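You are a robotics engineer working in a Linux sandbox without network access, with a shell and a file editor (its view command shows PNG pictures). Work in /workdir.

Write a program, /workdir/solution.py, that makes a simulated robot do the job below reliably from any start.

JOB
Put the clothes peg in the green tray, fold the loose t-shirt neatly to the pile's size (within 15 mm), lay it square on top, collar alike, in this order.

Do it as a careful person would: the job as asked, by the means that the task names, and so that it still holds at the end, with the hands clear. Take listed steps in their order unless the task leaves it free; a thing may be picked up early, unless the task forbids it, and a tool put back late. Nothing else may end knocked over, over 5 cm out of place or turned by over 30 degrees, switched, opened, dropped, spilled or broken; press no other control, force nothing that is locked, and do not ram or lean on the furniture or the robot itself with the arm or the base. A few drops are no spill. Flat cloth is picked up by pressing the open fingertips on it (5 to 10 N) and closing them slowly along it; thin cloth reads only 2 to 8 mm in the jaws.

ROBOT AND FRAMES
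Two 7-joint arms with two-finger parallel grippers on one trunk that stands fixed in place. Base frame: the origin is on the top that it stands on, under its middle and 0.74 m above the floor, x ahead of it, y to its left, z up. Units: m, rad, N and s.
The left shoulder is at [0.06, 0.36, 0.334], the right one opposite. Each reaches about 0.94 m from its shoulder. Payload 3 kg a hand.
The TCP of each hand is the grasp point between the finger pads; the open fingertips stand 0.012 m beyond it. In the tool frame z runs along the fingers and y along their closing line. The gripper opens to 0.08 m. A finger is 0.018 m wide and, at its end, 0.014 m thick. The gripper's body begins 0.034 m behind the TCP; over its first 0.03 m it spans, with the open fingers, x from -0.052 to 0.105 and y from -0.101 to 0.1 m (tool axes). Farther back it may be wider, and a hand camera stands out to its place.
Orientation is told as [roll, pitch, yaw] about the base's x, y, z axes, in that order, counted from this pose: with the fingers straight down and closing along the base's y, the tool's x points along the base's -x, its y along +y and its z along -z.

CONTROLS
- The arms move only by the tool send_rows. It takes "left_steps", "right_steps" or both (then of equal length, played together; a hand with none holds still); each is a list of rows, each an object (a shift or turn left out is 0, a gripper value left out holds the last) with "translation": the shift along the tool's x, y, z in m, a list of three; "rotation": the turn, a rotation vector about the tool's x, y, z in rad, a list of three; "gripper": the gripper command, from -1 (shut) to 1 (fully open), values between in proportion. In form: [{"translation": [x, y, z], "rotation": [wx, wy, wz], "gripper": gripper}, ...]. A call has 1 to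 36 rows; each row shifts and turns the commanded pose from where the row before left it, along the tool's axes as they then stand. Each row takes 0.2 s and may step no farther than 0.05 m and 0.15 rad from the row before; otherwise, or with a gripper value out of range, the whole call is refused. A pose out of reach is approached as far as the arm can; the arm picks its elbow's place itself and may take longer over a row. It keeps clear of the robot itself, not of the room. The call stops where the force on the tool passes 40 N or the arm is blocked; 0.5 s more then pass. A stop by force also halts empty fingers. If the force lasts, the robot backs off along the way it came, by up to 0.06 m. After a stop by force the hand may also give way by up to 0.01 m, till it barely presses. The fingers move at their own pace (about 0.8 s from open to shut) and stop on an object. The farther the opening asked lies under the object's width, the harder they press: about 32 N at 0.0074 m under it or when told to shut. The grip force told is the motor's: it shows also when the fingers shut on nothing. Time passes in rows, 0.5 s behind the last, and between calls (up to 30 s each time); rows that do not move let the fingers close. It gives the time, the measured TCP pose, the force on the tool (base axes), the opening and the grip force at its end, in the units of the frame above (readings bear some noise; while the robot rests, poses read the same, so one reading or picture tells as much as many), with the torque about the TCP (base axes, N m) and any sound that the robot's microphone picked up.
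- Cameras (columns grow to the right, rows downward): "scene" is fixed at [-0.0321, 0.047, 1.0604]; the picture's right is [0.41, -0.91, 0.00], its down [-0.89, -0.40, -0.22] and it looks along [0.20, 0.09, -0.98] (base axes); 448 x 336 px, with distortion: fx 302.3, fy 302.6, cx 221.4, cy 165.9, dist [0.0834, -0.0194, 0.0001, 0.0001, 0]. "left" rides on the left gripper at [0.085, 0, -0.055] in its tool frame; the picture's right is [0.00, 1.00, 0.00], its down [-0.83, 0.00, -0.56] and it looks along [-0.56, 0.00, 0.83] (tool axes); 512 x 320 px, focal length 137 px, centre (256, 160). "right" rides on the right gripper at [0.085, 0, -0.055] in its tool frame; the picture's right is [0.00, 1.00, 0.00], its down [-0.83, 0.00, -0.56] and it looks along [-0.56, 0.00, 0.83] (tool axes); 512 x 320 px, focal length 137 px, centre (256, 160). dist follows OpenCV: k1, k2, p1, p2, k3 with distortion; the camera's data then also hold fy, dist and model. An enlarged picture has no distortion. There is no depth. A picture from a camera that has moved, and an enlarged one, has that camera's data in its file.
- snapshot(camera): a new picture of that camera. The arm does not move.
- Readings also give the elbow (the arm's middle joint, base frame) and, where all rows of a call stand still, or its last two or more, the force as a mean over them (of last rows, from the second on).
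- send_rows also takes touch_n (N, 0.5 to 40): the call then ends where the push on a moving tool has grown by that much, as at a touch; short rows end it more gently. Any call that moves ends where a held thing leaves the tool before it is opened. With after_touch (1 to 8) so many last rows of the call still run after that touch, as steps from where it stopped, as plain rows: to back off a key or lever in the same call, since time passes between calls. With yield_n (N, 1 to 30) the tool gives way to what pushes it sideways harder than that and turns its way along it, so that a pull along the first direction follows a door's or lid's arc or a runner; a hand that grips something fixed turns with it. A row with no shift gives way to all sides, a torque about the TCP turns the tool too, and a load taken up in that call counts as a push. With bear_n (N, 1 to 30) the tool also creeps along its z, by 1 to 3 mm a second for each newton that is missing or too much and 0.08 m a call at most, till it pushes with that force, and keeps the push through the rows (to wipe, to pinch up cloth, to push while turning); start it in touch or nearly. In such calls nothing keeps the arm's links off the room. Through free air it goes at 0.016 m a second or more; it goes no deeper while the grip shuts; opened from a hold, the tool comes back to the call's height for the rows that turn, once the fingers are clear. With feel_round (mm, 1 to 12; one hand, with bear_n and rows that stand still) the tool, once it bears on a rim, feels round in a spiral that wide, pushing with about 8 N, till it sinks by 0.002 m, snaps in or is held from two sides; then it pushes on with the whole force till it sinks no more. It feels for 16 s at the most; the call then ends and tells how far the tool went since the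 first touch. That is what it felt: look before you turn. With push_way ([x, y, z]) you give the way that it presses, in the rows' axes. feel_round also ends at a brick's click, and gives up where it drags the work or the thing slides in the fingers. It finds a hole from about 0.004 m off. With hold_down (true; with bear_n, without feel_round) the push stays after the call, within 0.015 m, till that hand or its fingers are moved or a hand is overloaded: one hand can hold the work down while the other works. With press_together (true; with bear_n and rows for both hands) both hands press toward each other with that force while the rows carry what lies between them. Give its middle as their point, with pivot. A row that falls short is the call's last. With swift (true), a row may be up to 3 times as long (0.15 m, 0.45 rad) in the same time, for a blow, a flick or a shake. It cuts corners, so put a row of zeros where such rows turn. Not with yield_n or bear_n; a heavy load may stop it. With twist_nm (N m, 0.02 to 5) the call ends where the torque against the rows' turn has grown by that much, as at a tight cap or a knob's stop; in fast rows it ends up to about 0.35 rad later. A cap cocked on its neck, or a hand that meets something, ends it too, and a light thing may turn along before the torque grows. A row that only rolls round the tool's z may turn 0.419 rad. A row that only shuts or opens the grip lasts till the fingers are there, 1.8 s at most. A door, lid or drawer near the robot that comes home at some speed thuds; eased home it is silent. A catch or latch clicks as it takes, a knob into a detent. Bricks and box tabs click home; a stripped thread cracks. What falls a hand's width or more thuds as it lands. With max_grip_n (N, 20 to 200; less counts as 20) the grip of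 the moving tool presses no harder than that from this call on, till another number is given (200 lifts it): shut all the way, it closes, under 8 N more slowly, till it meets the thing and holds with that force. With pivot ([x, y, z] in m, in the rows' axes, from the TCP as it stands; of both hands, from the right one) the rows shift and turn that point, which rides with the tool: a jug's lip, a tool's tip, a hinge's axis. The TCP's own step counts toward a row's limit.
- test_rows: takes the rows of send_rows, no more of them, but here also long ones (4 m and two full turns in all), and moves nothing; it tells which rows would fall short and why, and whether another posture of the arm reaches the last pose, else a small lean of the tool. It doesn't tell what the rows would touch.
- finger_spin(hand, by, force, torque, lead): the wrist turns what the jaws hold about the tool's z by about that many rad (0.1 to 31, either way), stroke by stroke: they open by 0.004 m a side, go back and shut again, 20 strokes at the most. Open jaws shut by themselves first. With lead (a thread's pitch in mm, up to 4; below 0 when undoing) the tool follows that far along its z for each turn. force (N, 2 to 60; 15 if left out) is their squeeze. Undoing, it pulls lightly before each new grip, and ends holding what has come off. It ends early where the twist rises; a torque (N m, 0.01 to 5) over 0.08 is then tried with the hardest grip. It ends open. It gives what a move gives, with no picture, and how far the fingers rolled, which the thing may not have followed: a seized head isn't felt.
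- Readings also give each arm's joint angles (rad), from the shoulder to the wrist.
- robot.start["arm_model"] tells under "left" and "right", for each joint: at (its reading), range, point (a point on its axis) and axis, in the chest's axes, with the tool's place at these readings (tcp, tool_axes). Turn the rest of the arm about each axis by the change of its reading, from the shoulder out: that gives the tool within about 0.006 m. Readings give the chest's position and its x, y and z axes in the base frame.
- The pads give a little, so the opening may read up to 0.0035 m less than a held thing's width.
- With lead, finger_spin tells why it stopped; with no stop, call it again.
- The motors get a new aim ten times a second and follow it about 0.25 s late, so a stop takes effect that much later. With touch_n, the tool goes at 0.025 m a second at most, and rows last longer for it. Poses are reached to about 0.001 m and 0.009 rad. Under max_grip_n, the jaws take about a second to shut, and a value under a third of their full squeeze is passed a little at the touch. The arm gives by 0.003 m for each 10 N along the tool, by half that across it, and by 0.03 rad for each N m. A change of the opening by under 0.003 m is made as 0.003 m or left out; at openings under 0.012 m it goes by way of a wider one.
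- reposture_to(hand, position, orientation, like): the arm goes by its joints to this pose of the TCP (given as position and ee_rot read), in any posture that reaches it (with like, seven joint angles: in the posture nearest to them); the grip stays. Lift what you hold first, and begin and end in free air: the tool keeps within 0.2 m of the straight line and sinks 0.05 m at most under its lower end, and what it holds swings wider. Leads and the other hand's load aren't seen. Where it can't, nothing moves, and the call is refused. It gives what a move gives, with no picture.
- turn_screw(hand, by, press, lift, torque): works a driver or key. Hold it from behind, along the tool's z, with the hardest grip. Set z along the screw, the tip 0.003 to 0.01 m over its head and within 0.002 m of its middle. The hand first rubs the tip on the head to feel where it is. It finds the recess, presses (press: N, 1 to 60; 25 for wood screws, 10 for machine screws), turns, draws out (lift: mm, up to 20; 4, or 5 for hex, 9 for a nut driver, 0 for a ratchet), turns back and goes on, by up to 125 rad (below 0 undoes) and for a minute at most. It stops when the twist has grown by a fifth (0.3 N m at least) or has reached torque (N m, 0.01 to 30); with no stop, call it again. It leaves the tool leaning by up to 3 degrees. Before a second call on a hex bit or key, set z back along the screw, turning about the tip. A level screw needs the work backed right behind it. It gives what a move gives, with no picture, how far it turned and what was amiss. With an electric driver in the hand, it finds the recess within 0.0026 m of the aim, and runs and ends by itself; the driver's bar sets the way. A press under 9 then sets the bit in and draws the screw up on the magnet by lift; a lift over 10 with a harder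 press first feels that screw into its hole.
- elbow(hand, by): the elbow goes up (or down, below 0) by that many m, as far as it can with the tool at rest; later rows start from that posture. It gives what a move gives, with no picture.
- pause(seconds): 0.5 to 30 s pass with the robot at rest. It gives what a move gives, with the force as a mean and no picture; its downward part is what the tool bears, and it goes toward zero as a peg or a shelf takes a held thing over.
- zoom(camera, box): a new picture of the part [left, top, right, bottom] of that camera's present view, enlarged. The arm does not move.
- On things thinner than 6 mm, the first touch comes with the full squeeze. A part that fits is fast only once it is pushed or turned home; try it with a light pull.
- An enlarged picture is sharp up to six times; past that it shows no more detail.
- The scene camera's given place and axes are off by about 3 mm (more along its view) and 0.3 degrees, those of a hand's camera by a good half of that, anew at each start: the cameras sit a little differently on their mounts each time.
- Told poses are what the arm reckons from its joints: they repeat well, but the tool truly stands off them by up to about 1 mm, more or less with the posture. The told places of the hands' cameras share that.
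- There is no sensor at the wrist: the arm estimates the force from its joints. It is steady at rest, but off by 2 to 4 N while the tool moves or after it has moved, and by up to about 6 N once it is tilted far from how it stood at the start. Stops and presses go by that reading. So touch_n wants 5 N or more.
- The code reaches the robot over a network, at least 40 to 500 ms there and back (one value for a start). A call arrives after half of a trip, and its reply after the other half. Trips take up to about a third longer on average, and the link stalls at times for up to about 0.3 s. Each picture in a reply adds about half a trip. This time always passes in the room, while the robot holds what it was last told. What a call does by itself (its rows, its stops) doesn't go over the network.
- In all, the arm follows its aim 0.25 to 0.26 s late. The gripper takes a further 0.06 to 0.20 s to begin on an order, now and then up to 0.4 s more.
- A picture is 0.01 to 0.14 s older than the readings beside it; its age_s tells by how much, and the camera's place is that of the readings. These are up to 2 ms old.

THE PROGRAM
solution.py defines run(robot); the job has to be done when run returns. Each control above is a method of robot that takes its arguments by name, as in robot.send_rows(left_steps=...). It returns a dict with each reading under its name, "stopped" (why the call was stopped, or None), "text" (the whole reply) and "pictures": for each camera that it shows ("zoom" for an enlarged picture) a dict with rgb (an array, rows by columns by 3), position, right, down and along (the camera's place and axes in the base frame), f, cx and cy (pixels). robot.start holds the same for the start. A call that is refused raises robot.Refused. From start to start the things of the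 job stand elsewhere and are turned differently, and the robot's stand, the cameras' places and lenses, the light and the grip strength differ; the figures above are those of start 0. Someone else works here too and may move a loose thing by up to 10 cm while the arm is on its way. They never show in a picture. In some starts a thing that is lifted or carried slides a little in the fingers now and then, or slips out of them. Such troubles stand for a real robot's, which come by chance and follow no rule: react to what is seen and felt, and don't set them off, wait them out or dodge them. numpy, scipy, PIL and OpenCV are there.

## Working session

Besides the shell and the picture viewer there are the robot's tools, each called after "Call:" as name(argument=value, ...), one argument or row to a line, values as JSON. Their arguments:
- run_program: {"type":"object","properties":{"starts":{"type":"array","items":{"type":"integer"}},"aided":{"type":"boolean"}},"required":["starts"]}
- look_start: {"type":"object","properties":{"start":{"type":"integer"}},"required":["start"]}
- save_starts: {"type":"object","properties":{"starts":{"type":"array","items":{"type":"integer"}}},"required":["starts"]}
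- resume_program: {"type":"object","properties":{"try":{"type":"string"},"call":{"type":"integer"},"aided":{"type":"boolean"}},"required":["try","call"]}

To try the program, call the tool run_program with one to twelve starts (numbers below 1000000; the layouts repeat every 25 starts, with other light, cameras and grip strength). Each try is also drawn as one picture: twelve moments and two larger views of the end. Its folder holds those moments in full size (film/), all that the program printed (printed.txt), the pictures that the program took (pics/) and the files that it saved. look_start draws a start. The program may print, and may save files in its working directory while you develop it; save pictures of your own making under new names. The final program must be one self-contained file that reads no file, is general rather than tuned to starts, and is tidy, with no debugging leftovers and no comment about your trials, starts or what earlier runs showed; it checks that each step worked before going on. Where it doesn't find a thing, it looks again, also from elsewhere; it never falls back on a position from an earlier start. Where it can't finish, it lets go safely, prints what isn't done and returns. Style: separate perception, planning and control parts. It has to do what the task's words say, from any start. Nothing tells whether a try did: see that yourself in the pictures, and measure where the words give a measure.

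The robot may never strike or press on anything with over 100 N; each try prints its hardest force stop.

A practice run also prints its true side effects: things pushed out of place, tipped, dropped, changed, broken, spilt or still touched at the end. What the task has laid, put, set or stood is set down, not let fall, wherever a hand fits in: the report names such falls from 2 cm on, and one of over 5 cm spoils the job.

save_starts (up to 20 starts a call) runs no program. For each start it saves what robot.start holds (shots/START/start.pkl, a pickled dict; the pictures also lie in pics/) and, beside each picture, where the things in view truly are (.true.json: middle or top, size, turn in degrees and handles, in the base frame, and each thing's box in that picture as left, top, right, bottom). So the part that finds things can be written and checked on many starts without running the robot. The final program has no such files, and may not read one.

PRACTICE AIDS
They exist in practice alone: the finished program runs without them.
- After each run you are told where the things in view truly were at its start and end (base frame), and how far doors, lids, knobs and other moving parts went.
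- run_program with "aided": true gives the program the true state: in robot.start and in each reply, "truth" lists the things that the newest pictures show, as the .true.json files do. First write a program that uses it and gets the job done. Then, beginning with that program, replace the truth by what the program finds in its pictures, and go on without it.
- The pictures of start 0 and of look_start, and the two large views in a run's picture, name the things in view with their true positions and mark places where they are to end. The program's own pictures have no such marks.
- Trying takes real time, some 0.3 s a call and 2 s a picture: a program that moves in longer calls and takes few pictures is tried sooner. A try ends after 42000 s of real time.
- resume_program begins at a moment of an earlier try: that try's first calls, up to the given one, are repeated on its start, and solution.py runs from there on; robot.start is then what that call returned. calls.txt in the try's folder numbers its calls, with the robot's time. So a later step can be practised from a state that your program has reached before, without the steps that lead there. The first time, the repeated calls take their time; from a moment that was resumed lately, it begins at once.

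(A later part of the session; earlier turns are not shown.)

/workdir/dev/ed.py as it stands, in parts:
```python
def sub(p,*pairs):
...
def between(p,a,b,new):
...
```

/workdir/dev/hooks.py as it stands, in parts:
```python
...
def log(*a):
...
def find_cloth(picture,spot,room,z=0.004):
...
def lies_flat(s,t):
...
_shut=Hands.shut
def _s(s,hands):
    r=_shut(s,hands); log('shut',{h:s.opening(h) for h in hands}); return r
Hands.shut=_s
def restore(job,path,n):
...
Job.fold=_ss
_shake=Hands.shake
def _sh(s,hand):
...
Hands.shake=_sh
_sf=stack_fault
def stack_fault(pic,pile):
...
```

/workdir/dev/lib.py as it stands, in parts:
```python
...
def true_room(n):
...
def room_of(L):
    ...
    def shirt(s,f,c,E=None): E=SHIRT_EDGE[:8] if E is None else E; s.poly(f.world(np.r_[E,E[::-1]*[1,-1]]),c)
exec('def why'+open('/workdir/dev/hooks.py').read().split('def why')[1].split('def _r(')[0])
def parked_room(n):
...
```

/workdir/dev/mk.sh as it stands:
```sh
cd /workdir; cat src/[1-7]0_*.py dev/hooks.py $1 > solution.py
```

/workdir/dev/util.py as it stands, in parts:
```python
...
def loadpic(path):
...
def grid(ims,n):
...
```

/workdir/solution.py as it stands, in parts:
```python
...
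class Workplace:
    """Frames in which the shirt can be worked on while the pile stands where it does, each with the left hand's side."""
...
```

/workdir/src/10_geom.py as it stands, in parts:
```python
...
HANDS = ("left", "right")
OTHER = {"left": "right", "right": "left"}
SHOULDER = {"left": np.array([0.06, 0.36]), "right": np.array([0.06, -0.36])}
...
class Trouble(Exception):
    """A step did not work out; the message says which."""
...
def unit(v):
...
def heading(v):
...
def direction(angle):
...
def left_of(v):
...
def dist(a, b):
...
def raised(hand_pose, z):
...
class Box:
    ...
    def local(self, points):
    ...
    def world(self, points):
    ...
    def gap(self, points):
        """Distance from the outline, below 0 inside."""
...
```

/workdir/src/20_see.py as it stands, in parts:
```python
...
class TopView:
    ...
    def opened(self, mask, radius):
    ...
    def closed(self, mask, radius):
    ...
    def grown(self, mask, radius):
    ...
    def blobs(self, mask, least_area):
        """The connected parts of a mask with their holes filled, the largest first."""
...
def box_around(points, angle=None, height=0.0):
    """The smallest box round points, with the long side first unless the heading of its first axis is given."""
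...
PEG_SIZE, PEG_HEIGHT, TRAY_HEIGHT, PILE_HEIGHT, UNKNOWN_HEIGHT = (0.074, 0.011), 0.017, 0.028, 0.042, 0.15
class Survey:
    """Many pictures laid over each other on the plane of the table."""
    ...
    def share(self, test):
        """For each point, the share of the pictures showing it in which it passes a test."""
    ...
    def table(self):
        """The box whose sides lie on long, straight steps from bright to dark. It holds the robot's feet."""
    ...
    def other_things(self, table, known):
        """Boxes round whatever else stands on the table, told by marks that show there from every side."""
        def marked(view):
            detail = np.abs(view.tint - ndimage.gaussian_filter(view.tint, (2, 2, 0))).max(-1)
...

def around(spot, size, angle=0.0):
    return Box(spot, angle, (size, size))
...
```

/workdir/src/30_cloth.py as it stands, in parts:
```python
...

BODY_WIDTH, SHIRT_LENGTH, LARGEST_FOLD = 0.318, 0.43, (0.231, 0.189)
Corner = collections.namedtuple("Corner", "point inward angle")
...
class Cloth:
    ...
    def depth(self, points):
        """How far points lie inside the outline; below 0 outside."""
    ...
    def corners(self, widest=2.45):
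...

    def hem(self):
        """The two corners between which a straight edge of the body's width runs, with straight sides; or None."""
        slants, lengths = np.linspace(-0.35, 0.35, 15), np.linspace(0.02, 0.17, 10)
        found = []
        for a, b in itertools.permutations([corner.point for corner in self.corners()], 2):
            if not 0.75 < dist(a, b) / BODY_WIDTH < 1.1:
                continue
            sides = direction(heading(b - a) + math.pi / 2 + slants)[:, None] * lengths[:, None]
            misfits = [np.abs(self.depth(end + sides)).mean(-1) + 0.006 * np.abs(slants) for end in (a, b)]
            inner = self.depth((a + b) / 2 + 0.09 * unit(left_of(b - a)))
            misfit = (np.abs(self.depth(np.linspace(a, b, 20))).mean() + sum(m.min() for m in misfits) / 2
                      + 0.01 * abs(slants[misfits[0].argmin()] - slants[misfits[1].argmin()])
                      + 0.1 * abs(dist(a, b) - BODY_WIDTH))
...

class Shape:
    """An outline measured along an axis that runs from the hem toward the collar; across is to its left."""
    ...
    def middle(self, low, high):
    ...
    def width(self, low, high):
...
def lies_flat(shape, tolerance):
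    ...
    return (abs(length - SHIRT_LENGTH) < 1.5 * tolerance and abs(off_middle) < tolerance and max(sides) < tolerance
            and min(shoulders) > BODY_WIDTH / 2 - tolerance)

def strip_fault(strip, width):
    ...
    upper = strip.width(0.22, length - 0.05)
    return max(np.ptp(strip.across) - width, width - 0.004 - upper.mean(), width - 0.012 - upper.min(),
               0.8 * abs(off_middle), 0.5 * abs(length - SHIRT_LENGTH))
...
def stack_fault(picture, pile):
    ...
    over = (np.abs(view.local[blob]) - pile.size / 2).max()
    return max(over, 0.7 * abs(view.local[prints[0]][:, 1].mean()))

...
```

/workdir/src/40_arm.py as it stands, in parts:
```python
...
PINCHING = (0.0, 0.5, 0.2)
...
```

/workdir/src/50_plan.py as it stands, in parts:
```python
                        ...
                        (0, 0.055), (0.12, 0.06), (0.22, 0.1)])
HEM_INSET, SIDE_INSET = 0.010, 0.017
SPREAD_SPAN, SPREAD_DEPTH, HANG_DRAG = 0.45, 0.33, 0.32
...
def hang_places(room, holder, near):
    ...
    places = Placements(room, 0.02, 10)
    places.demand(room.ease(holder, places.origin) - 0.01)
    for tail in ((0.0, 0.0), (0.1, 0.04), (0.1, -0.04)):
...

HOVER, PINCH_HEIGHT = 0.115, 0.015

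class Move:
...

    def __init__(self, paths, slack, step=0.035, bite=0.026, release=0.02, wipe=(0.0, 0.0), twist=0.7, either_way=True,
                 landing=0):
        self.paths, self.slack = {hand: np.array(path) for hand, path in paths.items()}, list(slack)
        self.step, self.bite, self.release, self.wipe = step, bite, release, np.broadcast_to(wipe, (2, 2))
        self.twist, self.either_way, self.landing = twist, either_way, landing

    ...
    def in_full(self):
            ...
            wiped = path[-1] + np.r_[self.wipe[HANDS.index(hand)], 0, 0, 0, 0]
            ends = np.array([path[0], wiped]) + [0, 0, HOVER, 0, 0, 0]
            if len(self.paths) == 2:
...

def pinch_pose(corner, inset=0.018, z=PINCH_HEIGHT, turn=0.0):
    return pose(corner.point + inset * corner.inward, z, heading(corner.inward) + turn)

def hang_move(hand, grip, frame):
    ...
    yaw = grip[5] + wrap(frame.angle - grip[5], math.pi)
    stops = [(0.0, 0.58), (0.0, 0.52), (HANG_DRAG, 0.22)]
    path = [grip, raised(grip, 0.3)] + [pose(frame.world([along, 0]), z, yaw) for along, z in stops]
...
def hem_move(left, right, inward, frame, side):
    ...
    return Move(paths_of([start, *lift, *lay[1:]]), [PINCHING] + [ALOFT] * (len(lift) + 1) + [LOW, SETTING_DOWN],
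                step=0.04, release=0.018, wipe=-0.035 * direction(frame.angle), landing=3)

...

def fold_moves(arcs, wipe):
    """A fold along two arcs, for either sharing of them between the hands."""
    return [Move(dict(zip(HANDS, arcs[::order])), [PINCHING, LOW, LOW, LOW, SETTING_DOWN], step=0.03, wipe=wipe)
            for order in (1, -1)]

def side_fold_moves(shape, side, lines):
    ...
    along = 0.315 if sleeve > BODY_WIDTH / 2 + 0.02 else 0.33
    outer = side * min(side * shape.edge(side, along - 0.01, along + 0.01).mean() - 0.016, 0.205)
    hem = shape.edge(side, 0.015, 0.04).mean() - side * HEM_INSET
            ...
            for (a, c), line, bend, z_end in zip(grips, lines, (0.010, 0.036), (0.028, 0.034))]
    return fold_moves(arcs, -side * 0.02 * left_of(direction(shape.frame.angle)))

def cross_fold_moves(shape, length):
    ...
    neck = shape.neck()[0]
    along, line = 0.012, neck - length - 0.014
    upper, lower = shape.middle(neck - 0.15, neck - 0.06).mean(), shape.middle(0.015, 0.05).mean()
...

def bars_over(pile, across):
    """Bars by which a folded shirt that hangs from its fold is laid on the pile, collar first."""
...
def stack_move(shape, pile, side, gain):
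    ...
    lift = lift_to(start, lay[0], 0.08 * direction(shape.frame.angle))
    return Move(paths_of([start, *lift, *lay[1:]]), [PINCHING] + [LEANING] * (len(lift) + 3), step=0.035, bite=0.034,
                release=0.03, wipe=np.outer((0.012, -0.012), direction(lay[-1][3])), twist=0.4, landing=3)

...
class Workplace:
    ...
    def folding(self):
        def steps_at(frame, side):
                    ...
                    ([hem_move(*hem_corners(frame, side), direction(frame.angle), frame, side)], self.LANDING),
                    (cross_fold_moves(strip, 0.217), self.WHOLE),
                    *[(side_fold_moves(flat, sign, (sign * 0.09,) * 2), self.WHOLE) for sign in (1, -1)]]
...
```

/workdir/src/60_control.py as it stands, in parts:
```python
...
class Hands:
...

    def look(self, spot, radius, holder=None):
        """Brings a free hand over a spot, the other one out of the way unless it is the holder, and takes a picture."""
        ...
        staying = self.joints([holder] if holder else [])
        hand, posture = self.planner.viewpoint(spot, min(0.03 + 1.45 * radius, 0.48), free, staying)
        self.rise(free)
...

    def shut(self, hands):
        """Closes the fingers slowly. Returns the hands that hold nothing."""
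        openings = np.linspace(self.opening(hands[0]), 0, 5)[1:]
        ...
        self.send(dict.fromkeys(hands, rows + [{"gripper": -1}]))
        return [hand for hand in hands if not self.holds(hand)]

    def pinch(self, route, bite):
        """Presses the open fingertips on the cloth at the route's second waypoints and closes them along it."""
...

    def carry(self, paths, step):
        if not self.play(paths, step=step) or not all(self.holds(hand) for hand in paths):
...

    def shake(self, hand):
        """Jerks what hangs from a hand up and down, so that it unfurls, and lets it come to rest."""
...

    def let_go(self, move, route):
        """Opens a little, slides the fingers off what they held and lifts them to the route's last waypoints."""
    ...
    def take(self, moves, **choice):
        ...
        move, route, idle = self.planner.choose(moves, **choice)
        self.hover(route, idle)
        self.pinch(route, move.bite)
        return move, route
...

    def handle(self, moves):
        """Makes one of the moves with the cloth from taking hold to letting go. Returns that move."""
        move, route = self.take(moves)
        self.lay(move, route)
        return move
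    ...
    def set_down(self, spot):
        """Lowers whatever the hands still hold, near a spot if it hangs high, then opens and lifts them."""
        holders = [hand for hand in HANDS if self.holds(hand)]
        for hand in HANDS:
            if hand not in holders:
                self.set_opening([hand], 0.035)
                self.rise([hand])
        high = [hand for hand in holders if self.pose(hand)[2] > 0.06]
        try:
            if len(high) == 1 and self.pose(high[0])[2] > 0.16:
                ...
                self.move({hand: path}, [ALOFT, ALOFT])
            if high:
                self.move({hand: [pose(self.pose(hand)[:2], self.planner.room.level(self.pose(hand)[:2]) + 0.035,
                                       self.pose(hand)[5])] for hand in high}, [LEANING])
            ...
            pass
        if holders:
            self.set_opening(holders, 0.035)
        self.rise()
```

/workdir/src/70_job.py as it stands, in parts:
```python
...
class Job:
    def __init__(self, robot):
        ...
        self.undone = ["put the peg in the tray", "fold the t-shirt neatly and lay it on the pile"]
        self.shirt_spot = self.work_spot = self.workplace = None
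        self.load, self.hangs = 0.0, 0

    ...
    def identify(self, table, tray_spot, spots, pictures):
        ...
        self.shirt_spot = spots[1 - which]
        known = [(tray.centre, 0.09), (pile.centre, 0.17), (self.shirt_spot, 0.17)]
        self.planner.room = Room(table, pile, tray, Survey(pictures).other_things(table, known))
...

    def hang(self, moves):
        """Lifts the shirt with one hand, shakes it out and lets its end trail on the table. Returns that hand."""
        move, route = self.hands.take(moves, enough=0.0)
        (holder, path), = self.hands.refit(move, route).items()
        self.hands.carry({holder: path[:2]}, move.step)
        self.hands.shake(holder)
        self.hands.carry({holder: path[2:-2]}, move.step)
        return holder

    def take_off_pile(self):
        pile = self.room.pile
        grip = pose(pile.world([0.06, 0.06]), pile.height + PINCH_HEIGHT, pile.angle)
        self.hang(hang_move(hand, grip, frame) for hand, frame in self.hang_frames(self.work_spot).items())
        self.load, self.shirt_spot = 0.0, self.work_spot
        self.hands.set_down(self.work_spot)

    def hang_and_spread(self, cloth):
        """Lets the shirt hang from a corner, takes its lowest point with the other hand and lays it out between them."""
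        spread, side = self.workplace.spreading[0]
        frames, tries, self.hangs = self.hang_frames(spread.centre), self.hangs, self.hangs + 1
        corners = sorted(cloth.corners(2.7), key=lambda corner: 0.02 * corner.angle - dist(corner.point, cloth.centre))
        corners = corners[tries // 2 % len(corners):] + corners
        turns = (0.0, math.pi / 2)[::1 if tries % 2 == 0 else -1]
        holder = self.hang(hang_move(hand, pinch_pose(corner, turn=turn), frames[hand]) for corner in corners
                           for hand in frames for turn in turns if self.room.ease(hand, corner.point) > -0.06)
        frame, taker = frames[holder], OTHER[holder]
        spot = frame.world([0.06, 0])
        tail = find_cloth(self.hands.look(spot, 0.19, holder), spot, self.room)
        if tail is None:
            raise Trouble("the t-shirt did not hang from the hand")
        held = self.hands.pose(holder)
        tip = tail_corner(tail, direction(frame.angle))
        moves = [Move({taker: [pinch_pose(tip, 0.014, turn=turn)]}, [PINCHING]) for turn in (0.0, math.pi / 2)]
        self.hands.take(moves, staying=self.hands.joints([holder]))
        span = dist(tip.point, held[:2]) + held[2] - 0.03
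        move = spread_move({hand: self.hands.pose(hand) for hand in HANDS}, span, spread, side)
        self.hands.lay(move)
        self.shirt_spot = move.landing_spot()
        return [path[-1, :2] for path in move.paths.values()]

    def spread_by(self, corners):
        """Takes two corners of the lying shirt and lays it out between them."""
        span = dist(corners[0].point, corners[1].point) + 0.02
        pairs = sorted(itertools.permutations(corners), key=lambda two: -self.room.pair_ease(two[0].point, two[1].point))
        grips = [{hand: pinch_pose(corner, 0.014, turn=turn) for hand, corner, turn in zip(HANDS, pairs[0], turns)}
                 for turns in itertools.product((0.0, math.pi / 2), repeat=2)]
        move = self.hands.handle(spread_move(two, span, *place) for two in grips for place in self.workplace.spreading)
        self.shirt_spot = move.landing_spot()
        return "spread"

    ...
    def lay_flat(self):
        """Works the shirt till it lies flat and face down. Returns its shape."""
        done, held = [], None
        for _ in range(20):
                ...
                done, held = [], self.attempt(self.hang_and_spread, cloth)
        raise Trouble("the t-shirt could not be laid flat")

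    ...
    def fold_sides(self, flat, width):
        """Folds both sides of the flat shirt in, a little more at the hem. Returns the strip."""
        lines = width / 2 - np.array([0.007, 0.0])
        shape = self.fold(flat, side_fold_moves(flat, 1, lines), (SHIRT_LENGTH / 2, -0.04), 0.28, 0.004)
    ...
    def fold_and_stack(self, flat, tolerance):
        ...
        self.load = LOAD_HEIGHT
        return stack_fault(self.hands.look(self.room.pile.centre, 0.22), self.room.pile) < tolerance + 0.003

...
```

```bash
cd /workdir/dev; cat ed.py; python3 - <<'EOF'
from ed import *
C='../src/30_cloth.py'; S='../src/20_see.py'; K='../src/60_control.py'; P='../src/50_plan.py'; J='../src/70_job.py'
s=open(C).read(); a=s.index('    def hem(self):'); b=s.index('class Shape:')
s=s[:a]+'''    def hem(self):
        """The two corners between which a straight edge of the body's width runs, with square sides; or None."""
        found = []
        for a, b in itertools.permutations([corner.point for corner in self.corners()], 2):
            side = np.linspace(0.02, 0.17, 10)[:, None] * unit(left_of(b - a))
            misfit = np.abs(self.depth(np.vstack([np.linspace(a, b, 20), a + side, b + side]))).mean()
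            if 0.8 < dist(a, b) / BODY_WIDTH < 1.1 and misfit < 0.014 and self.size > UNFURLED_AREA:
                found.append((misfit, a, b))
        return min(found, key=lambda option: option[0])[1:] if found else None


'''+s[b:]
s=s.replace('BODY_WIDTH, SHIRT_LENGTH, LARGEST_FOLD = 0.318, 0.43, (0.231, 0.189)','BODY_WIDTH, SHIRT_LENGTH, UNFURLED_AREA, LARGEST_FOLD = 0.318, 0.43, 0.087, (0.231, 0.189)')
open(C,'w').write(s)
s=open(S).read(); a=s.index('        def marked(view):'); b=s.index('def around(')
s=s[:a]+'''        free = table.gap(self.points) < -0.015
        for box in known:
            free &= box.gap(self.points) > 0.035
        for foot in (POST_FOOT, *SHOULDER.values()):
            free &= dist(self.points, foot) > 0.17

        def marked(view):
            detail = np.abs(view.tint - ndimage.gaussian_filter(view.tint, (2, 2, 0))).max(-1)
            return view.closed((detail > 0.1) & free, 0.035)

        things = self.grid.opened((self.share(marked) > 0.7) & (self.count > 1), 0.02)
        return [box_around(self.points[blob], table.angle, UNKNOWN_HEIGHT) for blob in self.grid.blobs(things, 0.004)]


'''+s[b:]
open(S,'w').write(s)
sub(J,"known = [(tray.centre, 0.09), (pile.centre, 0.17), (self.shirt_spot, 0.17)]","known = [tray, pile, around(self.shirt_spot, 0.22)]")
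EOF
cat > sg.py <<'EOF'
from lib import *
T=[]
for d in sorted(glob.glob(f'../runs/{sys.argv[1]}_*')):
    s=int(d.split('start')[1]); L=pickle.load(open(d+'/looks.pkl','rb'))[0]; r=room_of(L); t=true_room(s%25).others[0]
    fs=sorted(glob.glob(d+'/pics/*.png')); z=[i for i,f in enumerate(fs) if 'zoom' in f][:3]
    pics=[loadpic(f) for i,f in enumerate(fs[:z[-1]+1]) if i+1 not in z]
    sv=Survey(pics); O=sv.other_things(r.table,[r.tray,r.pile_home,around(L['spot'],0.22)])
    o=min(O,key=lambda o:dist(o.centre,t.centre)); c=t.local(o.corners()); sg=np.sign(t.local(np.array([0.35,0.1])))
    print(s,'near',(c*sg).max(0)-t.size/2,'far',(-c*sg).max(0)-t.size/2,[(x.centre,x.size) for x in O if x is not o])
EOF
python3 sg.py 049
```

```text
def sub(p,*pairs):
    p='/workdir/'+p; s=open(p).read()
    for a,b in zip(pairs[::2],pairs[1::2]):
        assert s.count(a)==1,(p,a,s.count(a)); s=s.replace(a,b)
    open(p,'w').write(s)
def between(p,a,b,new):
    p='/workdir/'+p; s=open(p).read(); assert s.count(a)==1,(a,s.count(a)); i=s.index(a); j=s.index(b,i+1) if b else len(s)
    open(p,'w').write(s[:i]+new+s[j:])
25 near [-0.046 -0.008] far [0.052 0.072] []
27 near [0.011 0.002] far [0.058 0.058] [(array([-0.25 , -0.043]), array([0.152, 0.124]))]
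28 near [-0.007 -0.008] far [0.038 0.057] []
29 near [ 0.    -0.004] far [-0.023  0.011] []
31 near [-0.011 -0.001] far [0.002 0.054] []
32 near [ 0.004 -0.005] far [0.083 0.044] []
33 near [ 0.007 -0.005] far [0.055 0.062] []
34 near [ 0.007 -0.005] far [0.072 0.062] []
35 near [0.004 0.002] far [0.133 0.048] []
37 near [0.01  0.002] far [0.02  0.047] []
48 near [ 0.002 -0.001] far [-0.011  0.   ] []
5 near [-0.025  0.002] far [0.035 0.032] []Traceback (most recent call last):
  File "<stdin>", line 35, in <module>
  File "/workdir/dev/ed.py", line 2, in sub
    p='/workdir/'+p; s=open(p).read()
                       ~~~~^^^
FileNotFoundError: [Errno 2] No such file or directory: '/workdir/../src/70_job.py'
```

```bash
cd /workdir/dev; python3 - <<'EOF'
from ed import *
C='src/30_cloth.py'; S='src/20_see.py'; K='src/60_control.py'; P='src/50_plan.py'; J='src/70_job.py'; H='dev/hooks.py'
sub(J,"known = [(tray.centre, 0.09), (pile.centre, 0.17), (self.shirt_spot, 0.17)]","known = [tray, pile, around(self.shirt_spot, 0.22)]")
sub(S,"""        return [box_around(self.points[blob], table.angle, UNKNOWN_HEIGHT) for blob in self.grid.blobs(things, 0.004)]
""","""        blobs = [self.grid.grown(blob, 0.01) for blob in self.grid.blobs(things, 0.004)]
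        return [box_around(self.points[blob], table.angle, UNKNOWN_HEIGHT) for blob in blobs]
""")
between(K,"    def shake(self","    def let_go(","")
between(H,"_shake=Hands.shake","_sf=stack_fault","")
between(K,"    def pinch(self","    def carry(",'''    def pinch(self, route, move):
        """Presses the open fingertips on the cloth at the route's second waypoints and closes them along it.

        A hand that has caught too few layers tries again, a little wider and deeper."""
        goals = {hand: raised(path[1], path[1, 2] + tip_rise(path[1, 4])) for hand, path in route.items()}
        if not self.descend(goals, move.bite):
            raise Trouble("the fingers did not get down to the shirt")
        thin = self.shut(list(goals), move.thickness)
        for deeper in (0.0015, 0.003):
            if thin:
                self.set_opening(thin, 0.016)
                self.play({hand: [raised(goals[hand], goals[hand][2] + 0.015)] for hand in thin})
                self.set_opening(thin, move.bite + 5 * deeper)
                self.play({hand: [raised(goals[hand], goals[hand][2] - deeper)] for hand in thin}, step=0.008)
                thin = self.shut(thin)
        if thin:
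            raise Trouble("the fingers got no hold of the shirt")

''')
sub(K,'''    def shut(self, hands):
        """Closes the fingers slowly. Returns the hands that hold nothing."""''','''    def shut(self, hands, thickness=0.0):
        """Closes the fingers slowly. Returns the hands that hold nothing, or nothing as thick as that."""''',
"return [hand for hand in hands if not self.holds(hand)]\n\n    def pinch","return [hand for hand in hands if not self.holds(hand) or self.opening(hand) < thickness]\n\n    def pinch",
'''        self.hover(route, idle)
        self.pinch(route, move.bite)''','''        empty = {hand: path for hand, path in route.items() if not self.holds(hand)}
        self.hover(empty, idle)
        self.pinch(empty, move)''',
'''    def look(self, spot, radius, holder=None):''','''    def look(self, spot, radius, holder=None, highest=0.48):''',
"min(0.03 + 1.45 * radius, 0.48)","min(0.03 + 1.45 * radius, highest)",
'''        holders = [hand for hand in HANDS if self.holds(hand)]
        for hand in HANDS:
            if hand not in holders:
                self.set_opening([hand], 0.035)
                self.rise([hand])
        high = [hand for hand in holders if self.pose(hand)[2] > 0.06]
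''','''        high = [hand for hand in HANDS if self.holds(hand) and self.pose(hand)[2] > 0.06]
        for hand in HANDS:
            if hand not in high:
                self.set_opening([hand], 0.035)
                self.rise([hand])
''','''        if holders:
            self.set_opening(holders, 0.035)''','''        if high:
            self.set_opening(high, 0.035)''')
sub(P,"HOVER, PINCH_HEIGHT = 0.115, 0.015","HOVER, PINCH_HEIGHT, BOTH_LAYERS = 0.115, 0.0138, 0.0026",
'''step=0.035, bite=0.026, release=0.02, wipe=(0.0, 0.0), twist=0.7, either_way=True,
                 landing=0):''','''step=0.035, bite=0.032, thickness=0.0, release=0.02, wipe=(0.0, 0.0), twist=0.7,
                 either_way=True, landing=0):''',
"self.twist, self.either_way, self.landing = twist, either_way, landing","self.thickness, self.twist, self.either_way, self.landing = thickness, twist, either_way, landing",
"ends = np.array([path[0], wiped]) + [0, 0, HOVER, 0, 0, 0]","ends = np.array([raised(end, end[2] + HOVER * (end[2] < HOVER)) for end in (path[0], wiped)])",
"HEM_INSET, SIDE_INSET = 0.010, 0.017","HEM_INSET, SIDE_INSET = 0.008, 0.017",
"stops = [(0.0, 0.58), (0.0, 0.52), (HANG_DRAG, 0.22)]","stops = [(-0.07, 0.58), (-0.07, 0.53), (HANG_DRAG, 0.22)]",
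"    places.demand(room.ease(holder, places.origin) - 0.01)","    places.demand(room.ease(holder, places.at(-0.07, 0)) + 0.01)",
"step=0.04, release=0.018, wipe","step=0.04, thickness=BOTH_LAYERS, release=0.018, wipe",
'''def fold_moves(arcs, wipe):''','''def fold_moves(arcs, thickness, wipe):''',
'''    return [Move(dict(zip(HANDS, arcs[::order])), [PINCHING, LOW, LOW, LOW, SETTING_DOWN], step=0.03, wipe=wipe)
            for order in (1, -1)]''','''    return [Move(dict(zip(HANDS, arcs[::order])), [PINCHING, LOW, LOW, LOW, SETTING_DOWN], step=0.03,
                 thickness=thickness, wipe=wipe) for order in (1, -1)]''',
"return fold_moves(arcs, -side","return fold_moves(arcs, BOTH_LAYERS, -side",
"along + 0.01).mean() - 0.016, 0.205)","along + 0.01).mean() - 0.011, 0.215)",
"(cross_fold_moves(strip, 0.217), self.WHOLE)","(cross_fold_moves(strip, 0.217)[::-1][:2], self.WHOLE)")
between(P,"    along, line = 0.012, neck","def bars_over",'''    line, moves = neck - length - 0.014, []
    upper, lower = shape.middle(neck - 0.15, neck - 0.06).mean(), shape.middle(0.015, 0.05).mean()
    for half in (0.056, 0.065, 0.074):
        arcs = [fold_arc(shape.at(HEM_INSET, lower + across), shape.at(2 * line - 0.012, upper + across),
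                         shape.frame.angle + math.pi / 2, 0.043, 0.9) for across in (half, -half)]
        moves += fold_moves(arcs, 1.5 * BOTH_LAYERS, 0.03 * direction(shape.frame.angle))
    return moves


''')
sub(P,"step=0.035, bite=0.034,\n                release=0.03, wipe=np.outer((0.012, -0.012), direction(lay[-1][3])), twist=0.4, landing=3)",
"bite=0.034, twist=0.4,\n                thickness=2 * BOTH_LAYERS, release=0.03, wipe=np.outer((0.012, -0.012), direction(lay[-1][3])), landing=3)")
between(J,"    def hang(self, moves):","    def spread_by(",'''    def hang(self, moves):
        """Lifts the shirt with one hand and lets its end trail on the table. Returns that hand."""
        move, route = self.hands.take(moves, enough=0.0)
        (holder, path), = self.hands.refit(move, route).items()
        self.hands.carry({holder: path[:-2]}, move.step)
        return holder

    def take_off_pile(self):
        pile = self.room.pile
        grip = pose(pile.world([0.06, 0.06]), pile.height + PINCH_HEIGHT + 0.003, pile.angle)
        self.hang(hang_move(hand, grip, frame) for hand, frame in self.hang_frames(self.work_spot).items())
        self.load, self.shirt_spot = 0.0, self.work_spot
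        self.hands.set_down(self.work_spot)

    def hang_and_spread(self, cloth, failures):
        """Lets the shirt hang from a corner, takes its lowest point with the other hand and lays it out between them."""
        frames = self.hang_frames(self.workplace.spreading[0][0].centre)
        corners = sorted(cloth.corners(2.7), key=lambda corner: 0.02 * corner.angle - dist(corner.point, cloth.centre))
        holder = self.hang(hang_move(hand, pinch_pose(corner, turn=turn), frames[hand])
                           for corner in corners[failures % len(corners):] + corners for hand in frames
                           for turn in PINCH_TURNS if self.room.ease(hand, corner.point) > -0.06)
        spot = frames[holder].world([0.06, 0])
        tail = find_cloth(self.hands.look(spot, 0.19, holder), spot, self.room)
        if tail is None:
            raise Trouble("the t-shirt did not hang from the hand")
        held, tip = self.hands.pose(holder), tail_corner(tail, direction(frames[holder].angle))
        grips = [{holder: held, OTHER[holder]: pinch_pose(tip, turn=turn)} for turn in PINCH_TURNS]
        self.spread(grips, dist(tip.point, held[:2]) + held[2] - 0.03, staying=self.hands.joints([holder]))
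        return "hung"

    def spread(self, grips, span, **choice):
        moves = (spread_move(two, span, *place) for two in grips for place in self.workplace.spreading)
        self.note_landing(self.hands.handle(moves, **choice))

    def note_landing(self, move):
        self.shirt_spot, self.held = move.landing_spot(), [path[-1, :2] for path in move.paths.values()]

''')
sub(J,'''        span = dist(corners[0].point, corners[1].point) + 0.02
''','','''        grips = [{hand: pinch_pose(corner, 0.014, turn=turn) for hand, corner, turn in zip(HANDS, pairs[0], turns)}
                 for turns in itertools.product((0.0, math.pi / 2), repeat=2)]
        move = self.hands.handle(spread_move(two, span, *place) for two in grips for place in self.workplace.spreading)
        self.shirt_spot = move.landing_spot()
''','''        grips = [{hand: pinch_pose(corner, turn=turn) for hand, corner, turn in zip(HANDS, pairs[0], turns)}
                 for turns in itertools.product(PINCH_TURNS, repeat=2)]
        self.spread(grips, dist(corners[0].point, corners[1].point) + 0.02)
''','''        self.shirt_spot = move.landing_spot()
        return done''','''        self.note_landing(move)
        return done''',"self.workplace = None\n        self.load, self.hangs = 0.0, 0","self.workplace = self.held = None\n        self.load = 0.0",
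"self.hands.look(self.room.pile.centre, 0.22), self.room.pile)","self.hands.look(self.room.pile.centre, 0.24, highest=0.24), self.room.pile)",
"np.array([0.007, 0.0])","np.array([0.004, 0.0])")
between(J,"        done, held = [], None","        raise Trouble(\"the t-shirt could not be laid flat",'''        done = []
        for _ in range(30):
            cloth = self.see_shirt()
            hem = cloth.hem()
            if hem and done[-1:] == ["laid"] and not cloth.shows_print:
                if lies_flat(spread_shape(cloth, hem), 0.012):
                    return spread_shape(cloth, hem)
                done.append("uneven")
            since = list(itertools.takewhile(lambda step: step != "hung", reversed(done)))
            if hem and since[:1] == ["uneven"] and since.count("uneven") == 2:
                done.append(self.attempt(self.spread_by, outer_corners(cloth, spread_shape(cloth, hem))))
            elif hem and len(since) < 12:
                done.append(self.attempt(self.lay_by_hem, hem, cloth.shows_print))
            elif done and since in ([], ["spread"]) and cloth.size > UNFURLED_AREA:
                done.append(self.attempt(self.spread_by, sleeve_tips(cloth, self.held)))
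            else:
                done.append(self.attempt(self.hang_and_spread, cloth, since.count(None)))
''')
sub(K,'''    def handle(self, moves):''','''    def handle(self, moves, **choice):''',"move, route = self.take(moves)\n        self.lay","move, route = self.take(moves, **choice)\n        self.lay")
sub(P,'''def pinch_pose(corner, inset=0.018, z=PINCH_HEIGHT, turn=0.0):
    return pose(corner.point + inset * corner.inward, z, heading(corner.inward) + turn)''','''def pinch_pose(corner, turn):
    return pose(corner.point + 0.014 * corner.inward, PINCH_HEIGHT, heading(corner.inward) + turn)''',
"0.115, 0.0138, 0.0026\n","0.115, 0.0138, 0.0026\nPINCH_TURNS = (0.0, math.pi / 2)\n")
sub(C,"and min(shoulders) > BODY_WIDTH / 2 - tolerance)","and min(shoulders) > BODY_WIDTH / 2 - tolerance and shape.width(0.03, 0.2).mean() > BODY_WIDTH - 0.8 * tolerance)",
"width - 0.004 - upper.mean(), width - 0.012 - upper.min(),","width - 0.004 - upper.mean(), width + 0.006 - np.ptp(strip.across),",
"    return max(over, 0.7 * abs(view.local[prints[0]][:, 1].mean()))","    misfit = np.abs(np.ptp(view.local[blob], axis=0) - pile.size).max()\n    return max(over, misfit, 0.7 * abs(view.local[prints[0]][:, 1].mean()))")
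EOF
cat fake.py all.sh sum.sh x1.py
```

```text
import os,sys,pickle,glob,traceback
sys.path.insert(0,'/workdir/dev')
start=int(sys.argv[1]); flip=len(sys.argv)>2
os.makedirs(f'/tmp/fake/999_start{start}',exist_ok=True); os.chdir(f'/tmp/fake/999_start{start}')
exec(open('/workdir/solution.py').read())
from util import loadpic
from truthroom import truth_room
S=pickle.load(open(f'/workdir/shots/{start%25}/start.pkl','rb')); TR=truth_room(start)
arms={h:Arm(h,S['arm_model'][h],np.array([0,0,0.334])) for h in HANDS}
d=glob.glob(f'/workdir/runs/0[23][90]_start{200+start%25}')
real={f.split('/')[-1][:-4]:loadpic(f) for f in sorted(glob.glob(d[0]+'/pics/00*.png'))} if d else {}
queue=[real[k] for k in real if not k.startswith('000')][:6]
OUT=np.array([(0,0.159),(0.25,0.159),(0.25,0.2),(0.33,0.24),(0.385,0.15),(0.43,0.053),(0.422,0)]); OUT=np.r_[OUT,OUT[::-1]*[1,-1]].astype('f4')
M=np.array([(a,b) for a in np.arange(0,0.44,0.004) for b in np.arange(-0.24,0.241,0.004) if cv2.pointPolygonTest(OUT,(a,b),False)>=0])
class R:
    class Refused(Exception): pass
    def __init__(s):
        s.q={h:np.array(S[h+'_joint angles']) for h in arms}; s.w={h:0.08 for h in arms}; s.held={}; s.trail={}
        a=heading(TR['along']); s.table=Box(TR['along']*(TR['s0']+TR['s1'])/2+TR['back']*(TR['front_t']+TR['back_t'])/2,a,(TR['s1']-TR['s0'],TR['back_t']-TR['front_t']))
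        s.pile=Box(TR['pile']['centre'][:2],math.radians(TR['pile']['yaw']+90),(0.229,0.189),0.042); s.home=s.pile.centre.copy()
        s.tray=Box(TR['tray']['centre'][:2],math.radians(TR['tray']['yaw']),(0.13,0.10),0.028); s.sign=Box(TR['sign'],a,(0.21,0.117),0.134)
        s.peg=Box(TR['peg']['centre'][:2],math.radians(TR['peg']['yaw']),PEG_SIZE,0.014)
        c=np.array(TR['heap']['centre'][:2]); tip=np.array(TR['heap']['own_corners'][3][:2]); s.sign1=(1 if flip else -1)*(1 if s.pile.centre[1]>0 else 1)
        g=dist(M,(0.33,0.24*s.sign1)); rnd=np.random.default_rng(0); u=unit(c-tip)
        s.W=np.where((g<0.08)[:,None],tip+g[:,None]*direction(heading(u)+rnd.uniform(-.7,.7,len(g))),c+0.01*u+0.095*np.sqrt(rnd.random((len(g),1)))*direction(rnd.uniform(0,7,len(g))))
        s.up=False; s.z=0.003; s.start={**S,**s.rep()}
        if real: s.start['pictures']={k:real['000_'+k] for k in ('scene','left','right')}
    def tcp(s,h): return arms[h].forward(s.q[h])[2:]
    def rep(s):
        r=dict(text='',stopped=None)
        for h in arms:
            p,A=s.tcp(h); r[h+'_position']=p.round(4); r[h+'_ee_rot']=Rotation.from_matrix(A@FINGERS_DOWN).as_euler('xyz').round(3); r[h+'_joint angles']=s.q[h].round(3); r[h+'_force']=[0,0,0]
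            r[h+'_gripper_width']=0.004 if h in s.held else s.w[h]; r[h+'_grasp_force']=30*(s.w[h]<0.003)
        return r
    def release(s):
        hs=list(s.held); T={h:np.array(s.trail[h]) for h in hs}; top=max(t[:,2].max() for t in T.values()); t0=T[hs[0]]
        if s.held[hs[0]]=='peg': s.peg=Box(t0[-1,:2],s.tray.angle,PEG_SIZE,0.014)
        elif len(hs)==2:
            a,b=[T[h][-1,:2] for h in hs]; a0,b0=[T[h][0,:2] for h in hs]; e=unit(b-a); n=left_of(e); n=n*np.sign(n@(t0[-5,:2]-a))
            if top>0.28 and t0[-1,2]<0.05:
                ma,mb=[M[s.held[h]] for h in hs]; me=unit(mb-ma); mn=left_of(me); off=(M-ma)@mn; sg=np.sign(off.mean()); off=off*sg
                s.W=(a+b)/2+((M-(ma+mb)/2)@me)[:,None]*e+np.where(off<-0.025,-off,off)[:,None]*n; s.up=sg*(left_of(e)@n)<0; s.z=0.003
            elif top>0.28: e0=unit(b0-a0); q=s.W-(a0+b0)/2; s.W=(a+b)/2+(q@e0)[:,None]*e+(np.abs(q@left_of(e0))-0.01)[:,None]*n; s.z=0.06; s.up=True
            else:
                bend=lambda p,p0:(p+p0)/2+unit(p-p0)*(0.005 if dist(p,p0)<0.15 else 0.018 if dist(p,p0)<0.3 else 0.014); m=bend(a,a0); n=left_of(unit(bend(b,b0)-m)); n=n*np.sign(n@(a0-a)); o=(s.W-m)@n; s.W=s.W-2*np.maximum(o,0)[:,None]*n
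        else: s.W=t0[-1,:2]+(M-M.mean(0))*0.45
        s.held={}
    def send_rows(s,**k):
        for i in range(len(k.get('left_steps') or k['right_steps'])):
            for h in arms:
                if h+'_steps' not in k: continue
                row=k[h+'_steps'][i]; p0,A=s.tcp(h)
                assert np.linalg.norm(row.get('rotation',[0]))<=0.15 and np.linalg.norm(row.get('translation',[0]))<=0.05*(3 if k.get('swift') else 1)
                p=p0+A@np.array(row.get('translation',[0,0,0])); s.q[h]=arms[h].follow(s.q[h],p,A@Rotation.from_rotvec(row.get('rotation',[0,0,0])).as_matrix())
                if h in s.held: s.trail[h].append(p)
                if p[2]<0.03 and s.w[h]>0.06 and s.pile.gap(p[:2])<0.009:
                    sh=(p-p0)[:2]*min(1,(0.009-s.pile.gap(p[:2]))/max(1e-6,dist(p,p0))); s.pile.centre=s.pile.centre+sh; s.W=s.W+sh*(s.z>0.05)
                if 'bear_n' in k: s.pile.centre=s.pile.centre+0.82*(p-p0)[:2]; s.pile.angle+=0.65*(A@row['rotation'])[2]
                if 'gripper' in row:
                    assert -1<=row['gripper']<=1
                    s.w[h]=(row['gripper']+1)*0.04
                    if s.w[h]>0.01 and h in s.held and p[2]<0.12 and dist(p,s.trail[h][0])>0.01: s.release()
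                    elif s.w[h]<0.003 and h not in s.held:
                        if dist(p[:2],s.peg.centre)<0.012: s.held[h]='peg'
                        elif dist(s.W,p[:2]).min()<0.012: s.held[h]=int(np.argmin(dist(s.W,p[:2])-0.1*dist(M,(0.22,0))))
                        s.trail[h]=[p]
        if len(s.held)==1:
            (h,i),=s.held.items()
            if i!='peg' and s.trail[h][-1][2]>0.15 and h+'_steps' in k:
                p=s.trail[h][-1]; e=unit(p[:2]-s.trail[h][-3][:2]); g=dist(M,M[i]); L=g.max()
                s.W=p[:2]-np.maximum(g-0.23,0)[:,None]*e+np.minimum(0.06,L-g)[:,None]*np.sin(M[:,:1]*900+M[:,1:]*700)*left_of(e)
        return s.rep()
    def reposture_to(s,hand,position,orientation,like): s.q[hand]=np.array(like); return s.rep()
    def render(s,camera,box):
        p,A=s.tcp(camera); k=min(512/(box[2]-box[0]),320/(box[3]-box[1]))
        pic=dict(position=p+A@[0.085,0,-0.055],right=A@[0,1,0],down=A@unit([-0.83,0,-0.56]),along=A@unit([-0.56,0,0.83]),f=137*k,cx=(256-box[0])*k,cy=(160-box[1])*k)
        im=np.full((int((box[3]-box[1])*k),int((box[2]-box[0])*k),3),70,'u1'); pic['rgb']=im
        def px(P):
            r=P-pic['position']; z=np.maximum(r@pic['along'],0.02); return np.c_[pic['cx']+pic['f']*(r@pic['right'])/z,pic['cy']+pic['f']*(r@pic['down'])/z].round().astype('i4')
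        def prism(c,z0,z1,col): cv2.fillConvexPoly(im,cv2.convexHull(px(np.vstack([np.insert(c,2,z,axis=1) for z in (z0,z1)]))),col)
        yy,xx=np.mgrid[:im.shape[0],:im.shape[1]]; ray=pic['along']+(xx-pic['cx'])[...,None]/pic['f']*pic['right']+(yy-pic['cy'])[...,None]/pic['f']*pic['down']
        im[s.table.gap(pic['position'][:2]+ray[...,:2]*(pic['position'][2]/np.maximum(-ray[...,2],1e-3))[...,None])<0]=190
        prism(s.tray.corners(),0.02,0.028,(50,110,60)); 
        if 'peg' not in s.held.values(): prism(s.peg.corners(),0.004,0.014,(190,150,110))
        prism(s.pile.world(np.array([(-.114,.094),(.09,.094),(.114,.05),(.114,-.05),(.09,-.094),(-.114,-.094)])),0.015,0.025,(200,100,40))
        rad=max(1,int(round(0.003*pic['f']/pic['position'][2])))
        for q in px(np.insert(s.W,2,s.z,axis=1)): cv2.circle(im,tuple(map(int,q)),rad,(200,100,40),-1)
        if s.up:
            for q in px(np.insert(s.W[dist(M,(0.28,0))<0.03],2,s.z,axis=1)): cv2.circle(im,tuple(map(int,q)),rad,(230,230,230),-1)
        return pic
    def pause(s,seconds): return s.rep()
    def snapshot(s,camera): return dict(text='',pictures={camera:queue.pop(0) if queue else s.render(camera,[0,0,512,320])})
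    def zoom(s,camera,box):
        pic=s.render(camera,box); cv2.imwrite(f'{STATE["n"]+1:03d}.png',pic['rgb'][:,:,::-1]); return dict(text='',pictures={'zoom':pic})
r=R(); Survey.other_things=lambda *a:[r.sign]
if not real: Survey.table=lambda *a:r.table
run(r)
b=box_around(r.W,r.pile.angle); print(start,'calls',STATE['n'],'cpu %.0f'%time.process_time(),'pile off %.3f'%dist(r.pile.centre,r.home),'shirt',r.pile.local(b.centre),b.size,'peg',r.tray.gap(r.peg.centre)<0)
cd /workdir/dev; export OMP_NUM_THREADS=1 OPENBLAS_NUM_THREADS=1
for n in ${L:-0 1 2 3 4 5 6 7 8 9 10 11 12 13 14 15 16 17 18 19 20 21 23 24}; do echo $n; done | xargs -P2 -I{} sh -c "timeout ${T:-90} python fake.py {} $1 2>&1 | tr '\n' ' ' | cut -c1-230; echo"
for n in $*; do echo "== $n"; W=150 sh /workdir/dev/lg.sh /tmp/fake/999_start$n | grep '!\|stacking_place\|TRANSIT -.02\|Error' | cut -c1-110| head -${N:-4}; done
def experiment(job):
    use_true_room(job); H=job.hands; n=startno(); N={24:5,49:3,23:7}[n]
    for shift,turn in (((0.12,-0.1),0.0),((0.05,0.05),0.2),((-0.17,0.05),-0.2)):
        shift=np.array(shift); pile=job.room.pile; job.room.pile=Box(pile.centre,pile.angle,pile.size); yaw=heading(pile.centre-SHOULDER['right'])
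        moves=[Move({'right':[pose(pile.centre,0.054,yaw),pose(pile.centre+shift,0.054,yaw+turn)]},[(0,0.5,0)]*2)]
        m,route,idle=job.planner.choose(moves); H.hover(route,idle); (h,p),=route.items(); p[2,3:5]=p[1,3:5]=max(p[1:3,3:5],key=lambda a:abs(a[1]))
        H.descend({h:raised(p[1],0.05)},0.075,touch_n=5); log(H.pose(h),H.force(h))
        z=H.pose(h)[2]; H.play({h:[raised(p[2],z)]},step=0.012,bear_n=N,push_way=(-tool_axes(H.pose(h)[3:])[2]).tolist()); log(H.pose(h),H.force(h)); H.rise()
        job.room.pile=pile; job.see_pile(pile.centre+shift); log([(t['centre'],t['yaw']) for t in truth_of(H.call('snapshot',camera='right'),'folded orange t-shirt')])
```

```bash
cd /workdir/dev; python3 - <<'EOF'
from ed import *
sub('src/70_job.py',"elif hem and len(since) < 12:","elif hem and len(since) < 12 and since.count(None) < 3:")
sub('dev/fake.py',"exec(open('/workdir/solution.py').read())","exec(open('/tmp/fake_solution.py').read())")
sub('dev/all.sh',"cd /workdir/dev;","cd /workdir/dev; cat ../src/[1-7]0_*.py hooks.py > /tmp/fake_solution.py;")
EOF
cat > x1.py <<'EOF'
def experiment(job):
    restore(job,'/workdir/runs/049_start31',124); job.workplace=Workplace(job.planner)
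    cloth=job.see_shirt(); job.attempt(job.fold_and_stack,spread_shape(cloth,cloth.hem()),0.03)
    job.hands.look(job.room.pile.centre,0.22,highest=0.4); job.work_spot=None
EOF
sh mk.sh dev/x1.py; L="6 2" T=150 sh all.sh; sh sum.sh 6 2; (T=240 sh all.sh > /tmp/all.txt 2>&1 &)
```

```text
CRASH 2 calls 76 cpu 6 pile off 0.141 shirt [0.194 0.352] [0.204 0.19 ] peg True 

CRASH 6 calls 75 cpu 7 pile off 0.238 shirt [0.071 0.477] [0.19 0.19] peg True 

== 6
TypeError: _s() takes 2 positional arguments but 3 were given
== 2
TypeError: _s() takes 2 positional arguments but 3 were given
```

```bash
cd /workdir/dev; pkill xargs; pkill -f fake.py; python3 - <<'EOF'
from ed import *
sub('dev/hooks.py',"def _s(s,hands):\n    r=_shut(s,hands); log('shut',{h:s.opening(h) for h in hands})","def _s(s,hands,*a):\n    r=_shut(s,hands,*a); log('shut',{h:f'{s.opening(h)*1e4:.0f}/{s.force(h)[2]:.0f}N' for h in hands})")
sub('dev/fake.py',"0.004 if h in s.held","0.006 if h in s.held")
EOF
sh mk.sh dev/x1.py; L="6 2" T=150 sh all.sh; sh sum.sh 6 2; grep choose /tmp/fake/999_start6/log.txt | tail -3 | cut -c1-200; (T=240 sh all.sh > /tmp/all.txt 2>&1 &)
```

```text
2 calls 228 cpu 68 pile off 0.001 shirt [-0.001  0.001] [0.208 0.182] peg True 

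6 calls 486 cpu 83 pile off 0.001 shirt [-0.002 -0.   ] [0.208 0.18 ] peg True 

== 6
[180 1m] < stacking_place Box([.636 .397],138,[.232 .191])
[320 1m] < stacking_place Box([.636 .397],138,[.232 .191])
[460 1m] < stacking_place Box([.636 .397],138,[.232 .191])
== 2
[203 1m] < stacking_place Box([.692 .346],136,[.231 .19 ])
[441 1m] choose [0.005, -0.012, 0.01] 3 {'left': ([0.179, 0.068], [0.463, 0.355]), 'right': ([0.271, -0.023], [0.555, 0.263])}
[460 1m] choose [0.007, 0.009] 2 {'left': ([0.321, 0.228], [0.767, 0.4]), 'right': ([0.429, 0.121], [0.647, 0.266])}
[477 1m] choose [0.026] 1 {'left': ([0.721, 0.485], [0.553, 0.319])}
```

```bash
cd /workdir/dev; pkill xargs; pkill -f fake.py; sed -i 's/(np.abs(q@left_of(e0))-0.01)/(1.07*np.abs(q@left_of(e0))-0.017)/' fake.py; (T=240 sh all.sh > /tmp/all.txt 2>&1 &) ; sleep 1
```

```text
(no output)
```

Call:
resume_program(
  try="049_start31",
  call=124,
  aided=true,
)

```text
start 31: the program ran to its end; ended at 238 s after 3 calls; force stops 1, the hardest at 40 N; side effects: stall pile was pushed out of place; stall tee is still touched; picture: runs/050_start31/film.png
truly, at the start (base frame, m): clothes peg middle [0.134, -0.011, 0.007], turned -15.0 degrees; green tray top [0.353, 0.462, 0.004], turned 121.0 degrees; orange t-shirt middle [0.265, 0.078, 0.022], its own corners (two of the hem, then the upper outer ends) [[0.32, 0.083, 0.003], [0.259, 0.074, 0.002], [0.255, 0.147, 0.001], [0.268, -0.045, 0.002]], the middle of its top edge [0.21, 0.06, 0.002], 22% lying open; green tray middle [0.353, 0.462, 0.014], turned 31.0 degrees; folded orange t-shirt middle [0.467, 0.229, 0.031], turned 48.0 degrees; price sign middle [0.291, 0.657, 0.067], turned 45.0 degrees; folded orange t-shirt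 middle [0.462, 0.242, 0.01], turned 46.0 degrees
truly, at the end (base frame, m): clothes peg middle [0.346, 0.462, 0.011], turned -2.0 degrees; green tray top [0.353, 0.462, 0.004], turned 121.0 degrees; orange t-shirt middle [0.18, -0.029, 0.015], its own corners (two of the hem, then the upper outer ends) [[0.236, -0.065, 0.001], [0.151, 0.05, 0.001], [0.041, 0.135, 0.002], [0.29, -0.182, 0.013]], the middle of its top edge [0.099, -0.026, 0.003], 35% lying open
CRASH
```

```bash
cd /workdir; head -8 runs/050_start31/log.txt | cut -c1-200; tail -3 runs/050_start31/log.txt; sed -n '118,129p' runs/049_start31/calls.txt | cut -c1-90; cat runs/050_start31/calls.txt | cut -c1-140 | tail -5; cat /tmp/all.txt | grep .
```

```text
[127 14m] cloth Cloth([ 0.168 -0.021],area 0.052,print False,whole True) hem None
[127 14m] Traceback (most recent call last):
  File "solution.py", line 2087, in run
    try: experiment(job)
         ~~~~~~~~~~^^^^^
  File "solution.py", line 2137, in experiment
    cloth=job.see_shirt(); job.attempt(job.fold_and_stack,spread_shape(cloth,cloth.hem()),0.03)
                                                          ~~~~~~~~~~~~^^^^^^^^^^^^^^^^^^^
                                  ~~~^^^
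TypeError: 'NoneType' object is not subscriptable

118 233.7 s send_rows
119 234.8 s send_rows
120 235.9 s send_rows
121 239.8 s reposture_to
122 242.2 s reposture_to
123 242.4 s snapshot
124 242.6 s zoom
125 248.2 s reposture_to
126 252.6 s reposture_to
127 254.8 s send_rows
128 255.9 s send_rows
129 257.8 s send_rows
123 236.5 s snapshot
124 236.7 s zoom
125 237.7 s reposture_to
126 237.9 s snapshot
127 238.1 s zoom
0 calls 202 cpu 40 pile off 0.002 shirt [-0. -0.] [0.223 0.181] peg True 
Not done ['fold the t-shirt neatly and lay it on the pile'] the t-shirt did not come out neat 1 calls 623 cpu 103 pile off 0.000 shirt [0.459 0.391] [0.252 0.261] peg True 
2 calls 228 cpu 67 pile off 0.001 shirt [-0.001  0.001] [0.222 0.182] peg True 
4 calls 386 cpu 53 pile off 0.008 shirt [-0.002  0.   ] [0.221 0.18 ] peg True 
3 calls 208 cpu 69 pile off 0.003 shirt [-0.001 -0.   ] [0.222 0.183] peg True 
5 calls 192 cpu 30 pile off 0.021 shirt [-0.001 -0.001] [0.222 0.181] peg True 
6 calls 206 cpu 34 pile off 0.001 shirt [-0.002 -0.   ] [0.222 0.182] peg True 
7 calls 186 cpu 45 pile off 0.000 shirt [-0.001 -0.   ] [0.221 0.18 ] peg True 
8 calls 179 cpu 41 pile off 0.000 shirt [-0.002 -0.   ] [0.222 0.181] peg True 
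9 calls 199 cpu 36 pile off 0.004 shirt [-0.002  0.   ] [0.221 0.181] peg True 
10 calls 180 cpu 28 pile off 0.000 shirt [-0.002  0.   ] [0.222 0.182] peg True 
12 calls 210 cpu 24 pile off 0.006 shirt [-0.001  0.001] [0.222 0.181] peg True 
11 calls 236 cpu 34 pile off 0.002 shirt [-0.002  0.   ] [0.222 0.181] peg True 
13 calls 197 cpu 26 pile off 0.001 shirt [-0.002  0.001] [0.221 0.181] peg True 
14 calls 179 cpu 33 pile off 0.000 shirt [-0.001  0.   ] [0.222 0.18 ] peg True 
Not done ['fold the t-shirt neatly and lay it on the pile'] the t-shirt did not come out neat 15 calls 678 cpu 85 pile off 0.002 shirt [-0.002 -0.   ] [0.221 0.18 ] peg True 
16 calls 364 cpu 81 pile off 0.002 shirt [-0.001  0.   ] [0.223 0.181] peg True 
17 calls 200 cpu 47 pile off 0.004 shirt [-0.002  0.001] [0.222 0.182] peg True 
18 calls 221 cpu 41 pile off 0.001 shirt [-0.001  0.   ] [0.222 0.181] peg True 
19 calls 197 cpu 48 pile off 0.001 shirt [-0.001  0.   ] [0.222 0.181] peg True 
20 calls 410 cpu 80 pile off 0.003 shirt [-0.001  0.   ] [0.223 0.181] peg True 
Not done ['fold the t-shirt neatly and lay it on the pile'] the t-shirt did not come out neat 21 calls 707 cpu 96 pile off 0.003 shirt [-0.001  0.   ] [0.222 0.182] peg True 
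Not done ['fold the t-shirt neatly and lay it on the pile'] the t-shirt could not be laid flat 24 calls 715 cpu 58 pile off 0.000 shirt [ 0.36 -0.04] [0.346 0.513] peg True 
```

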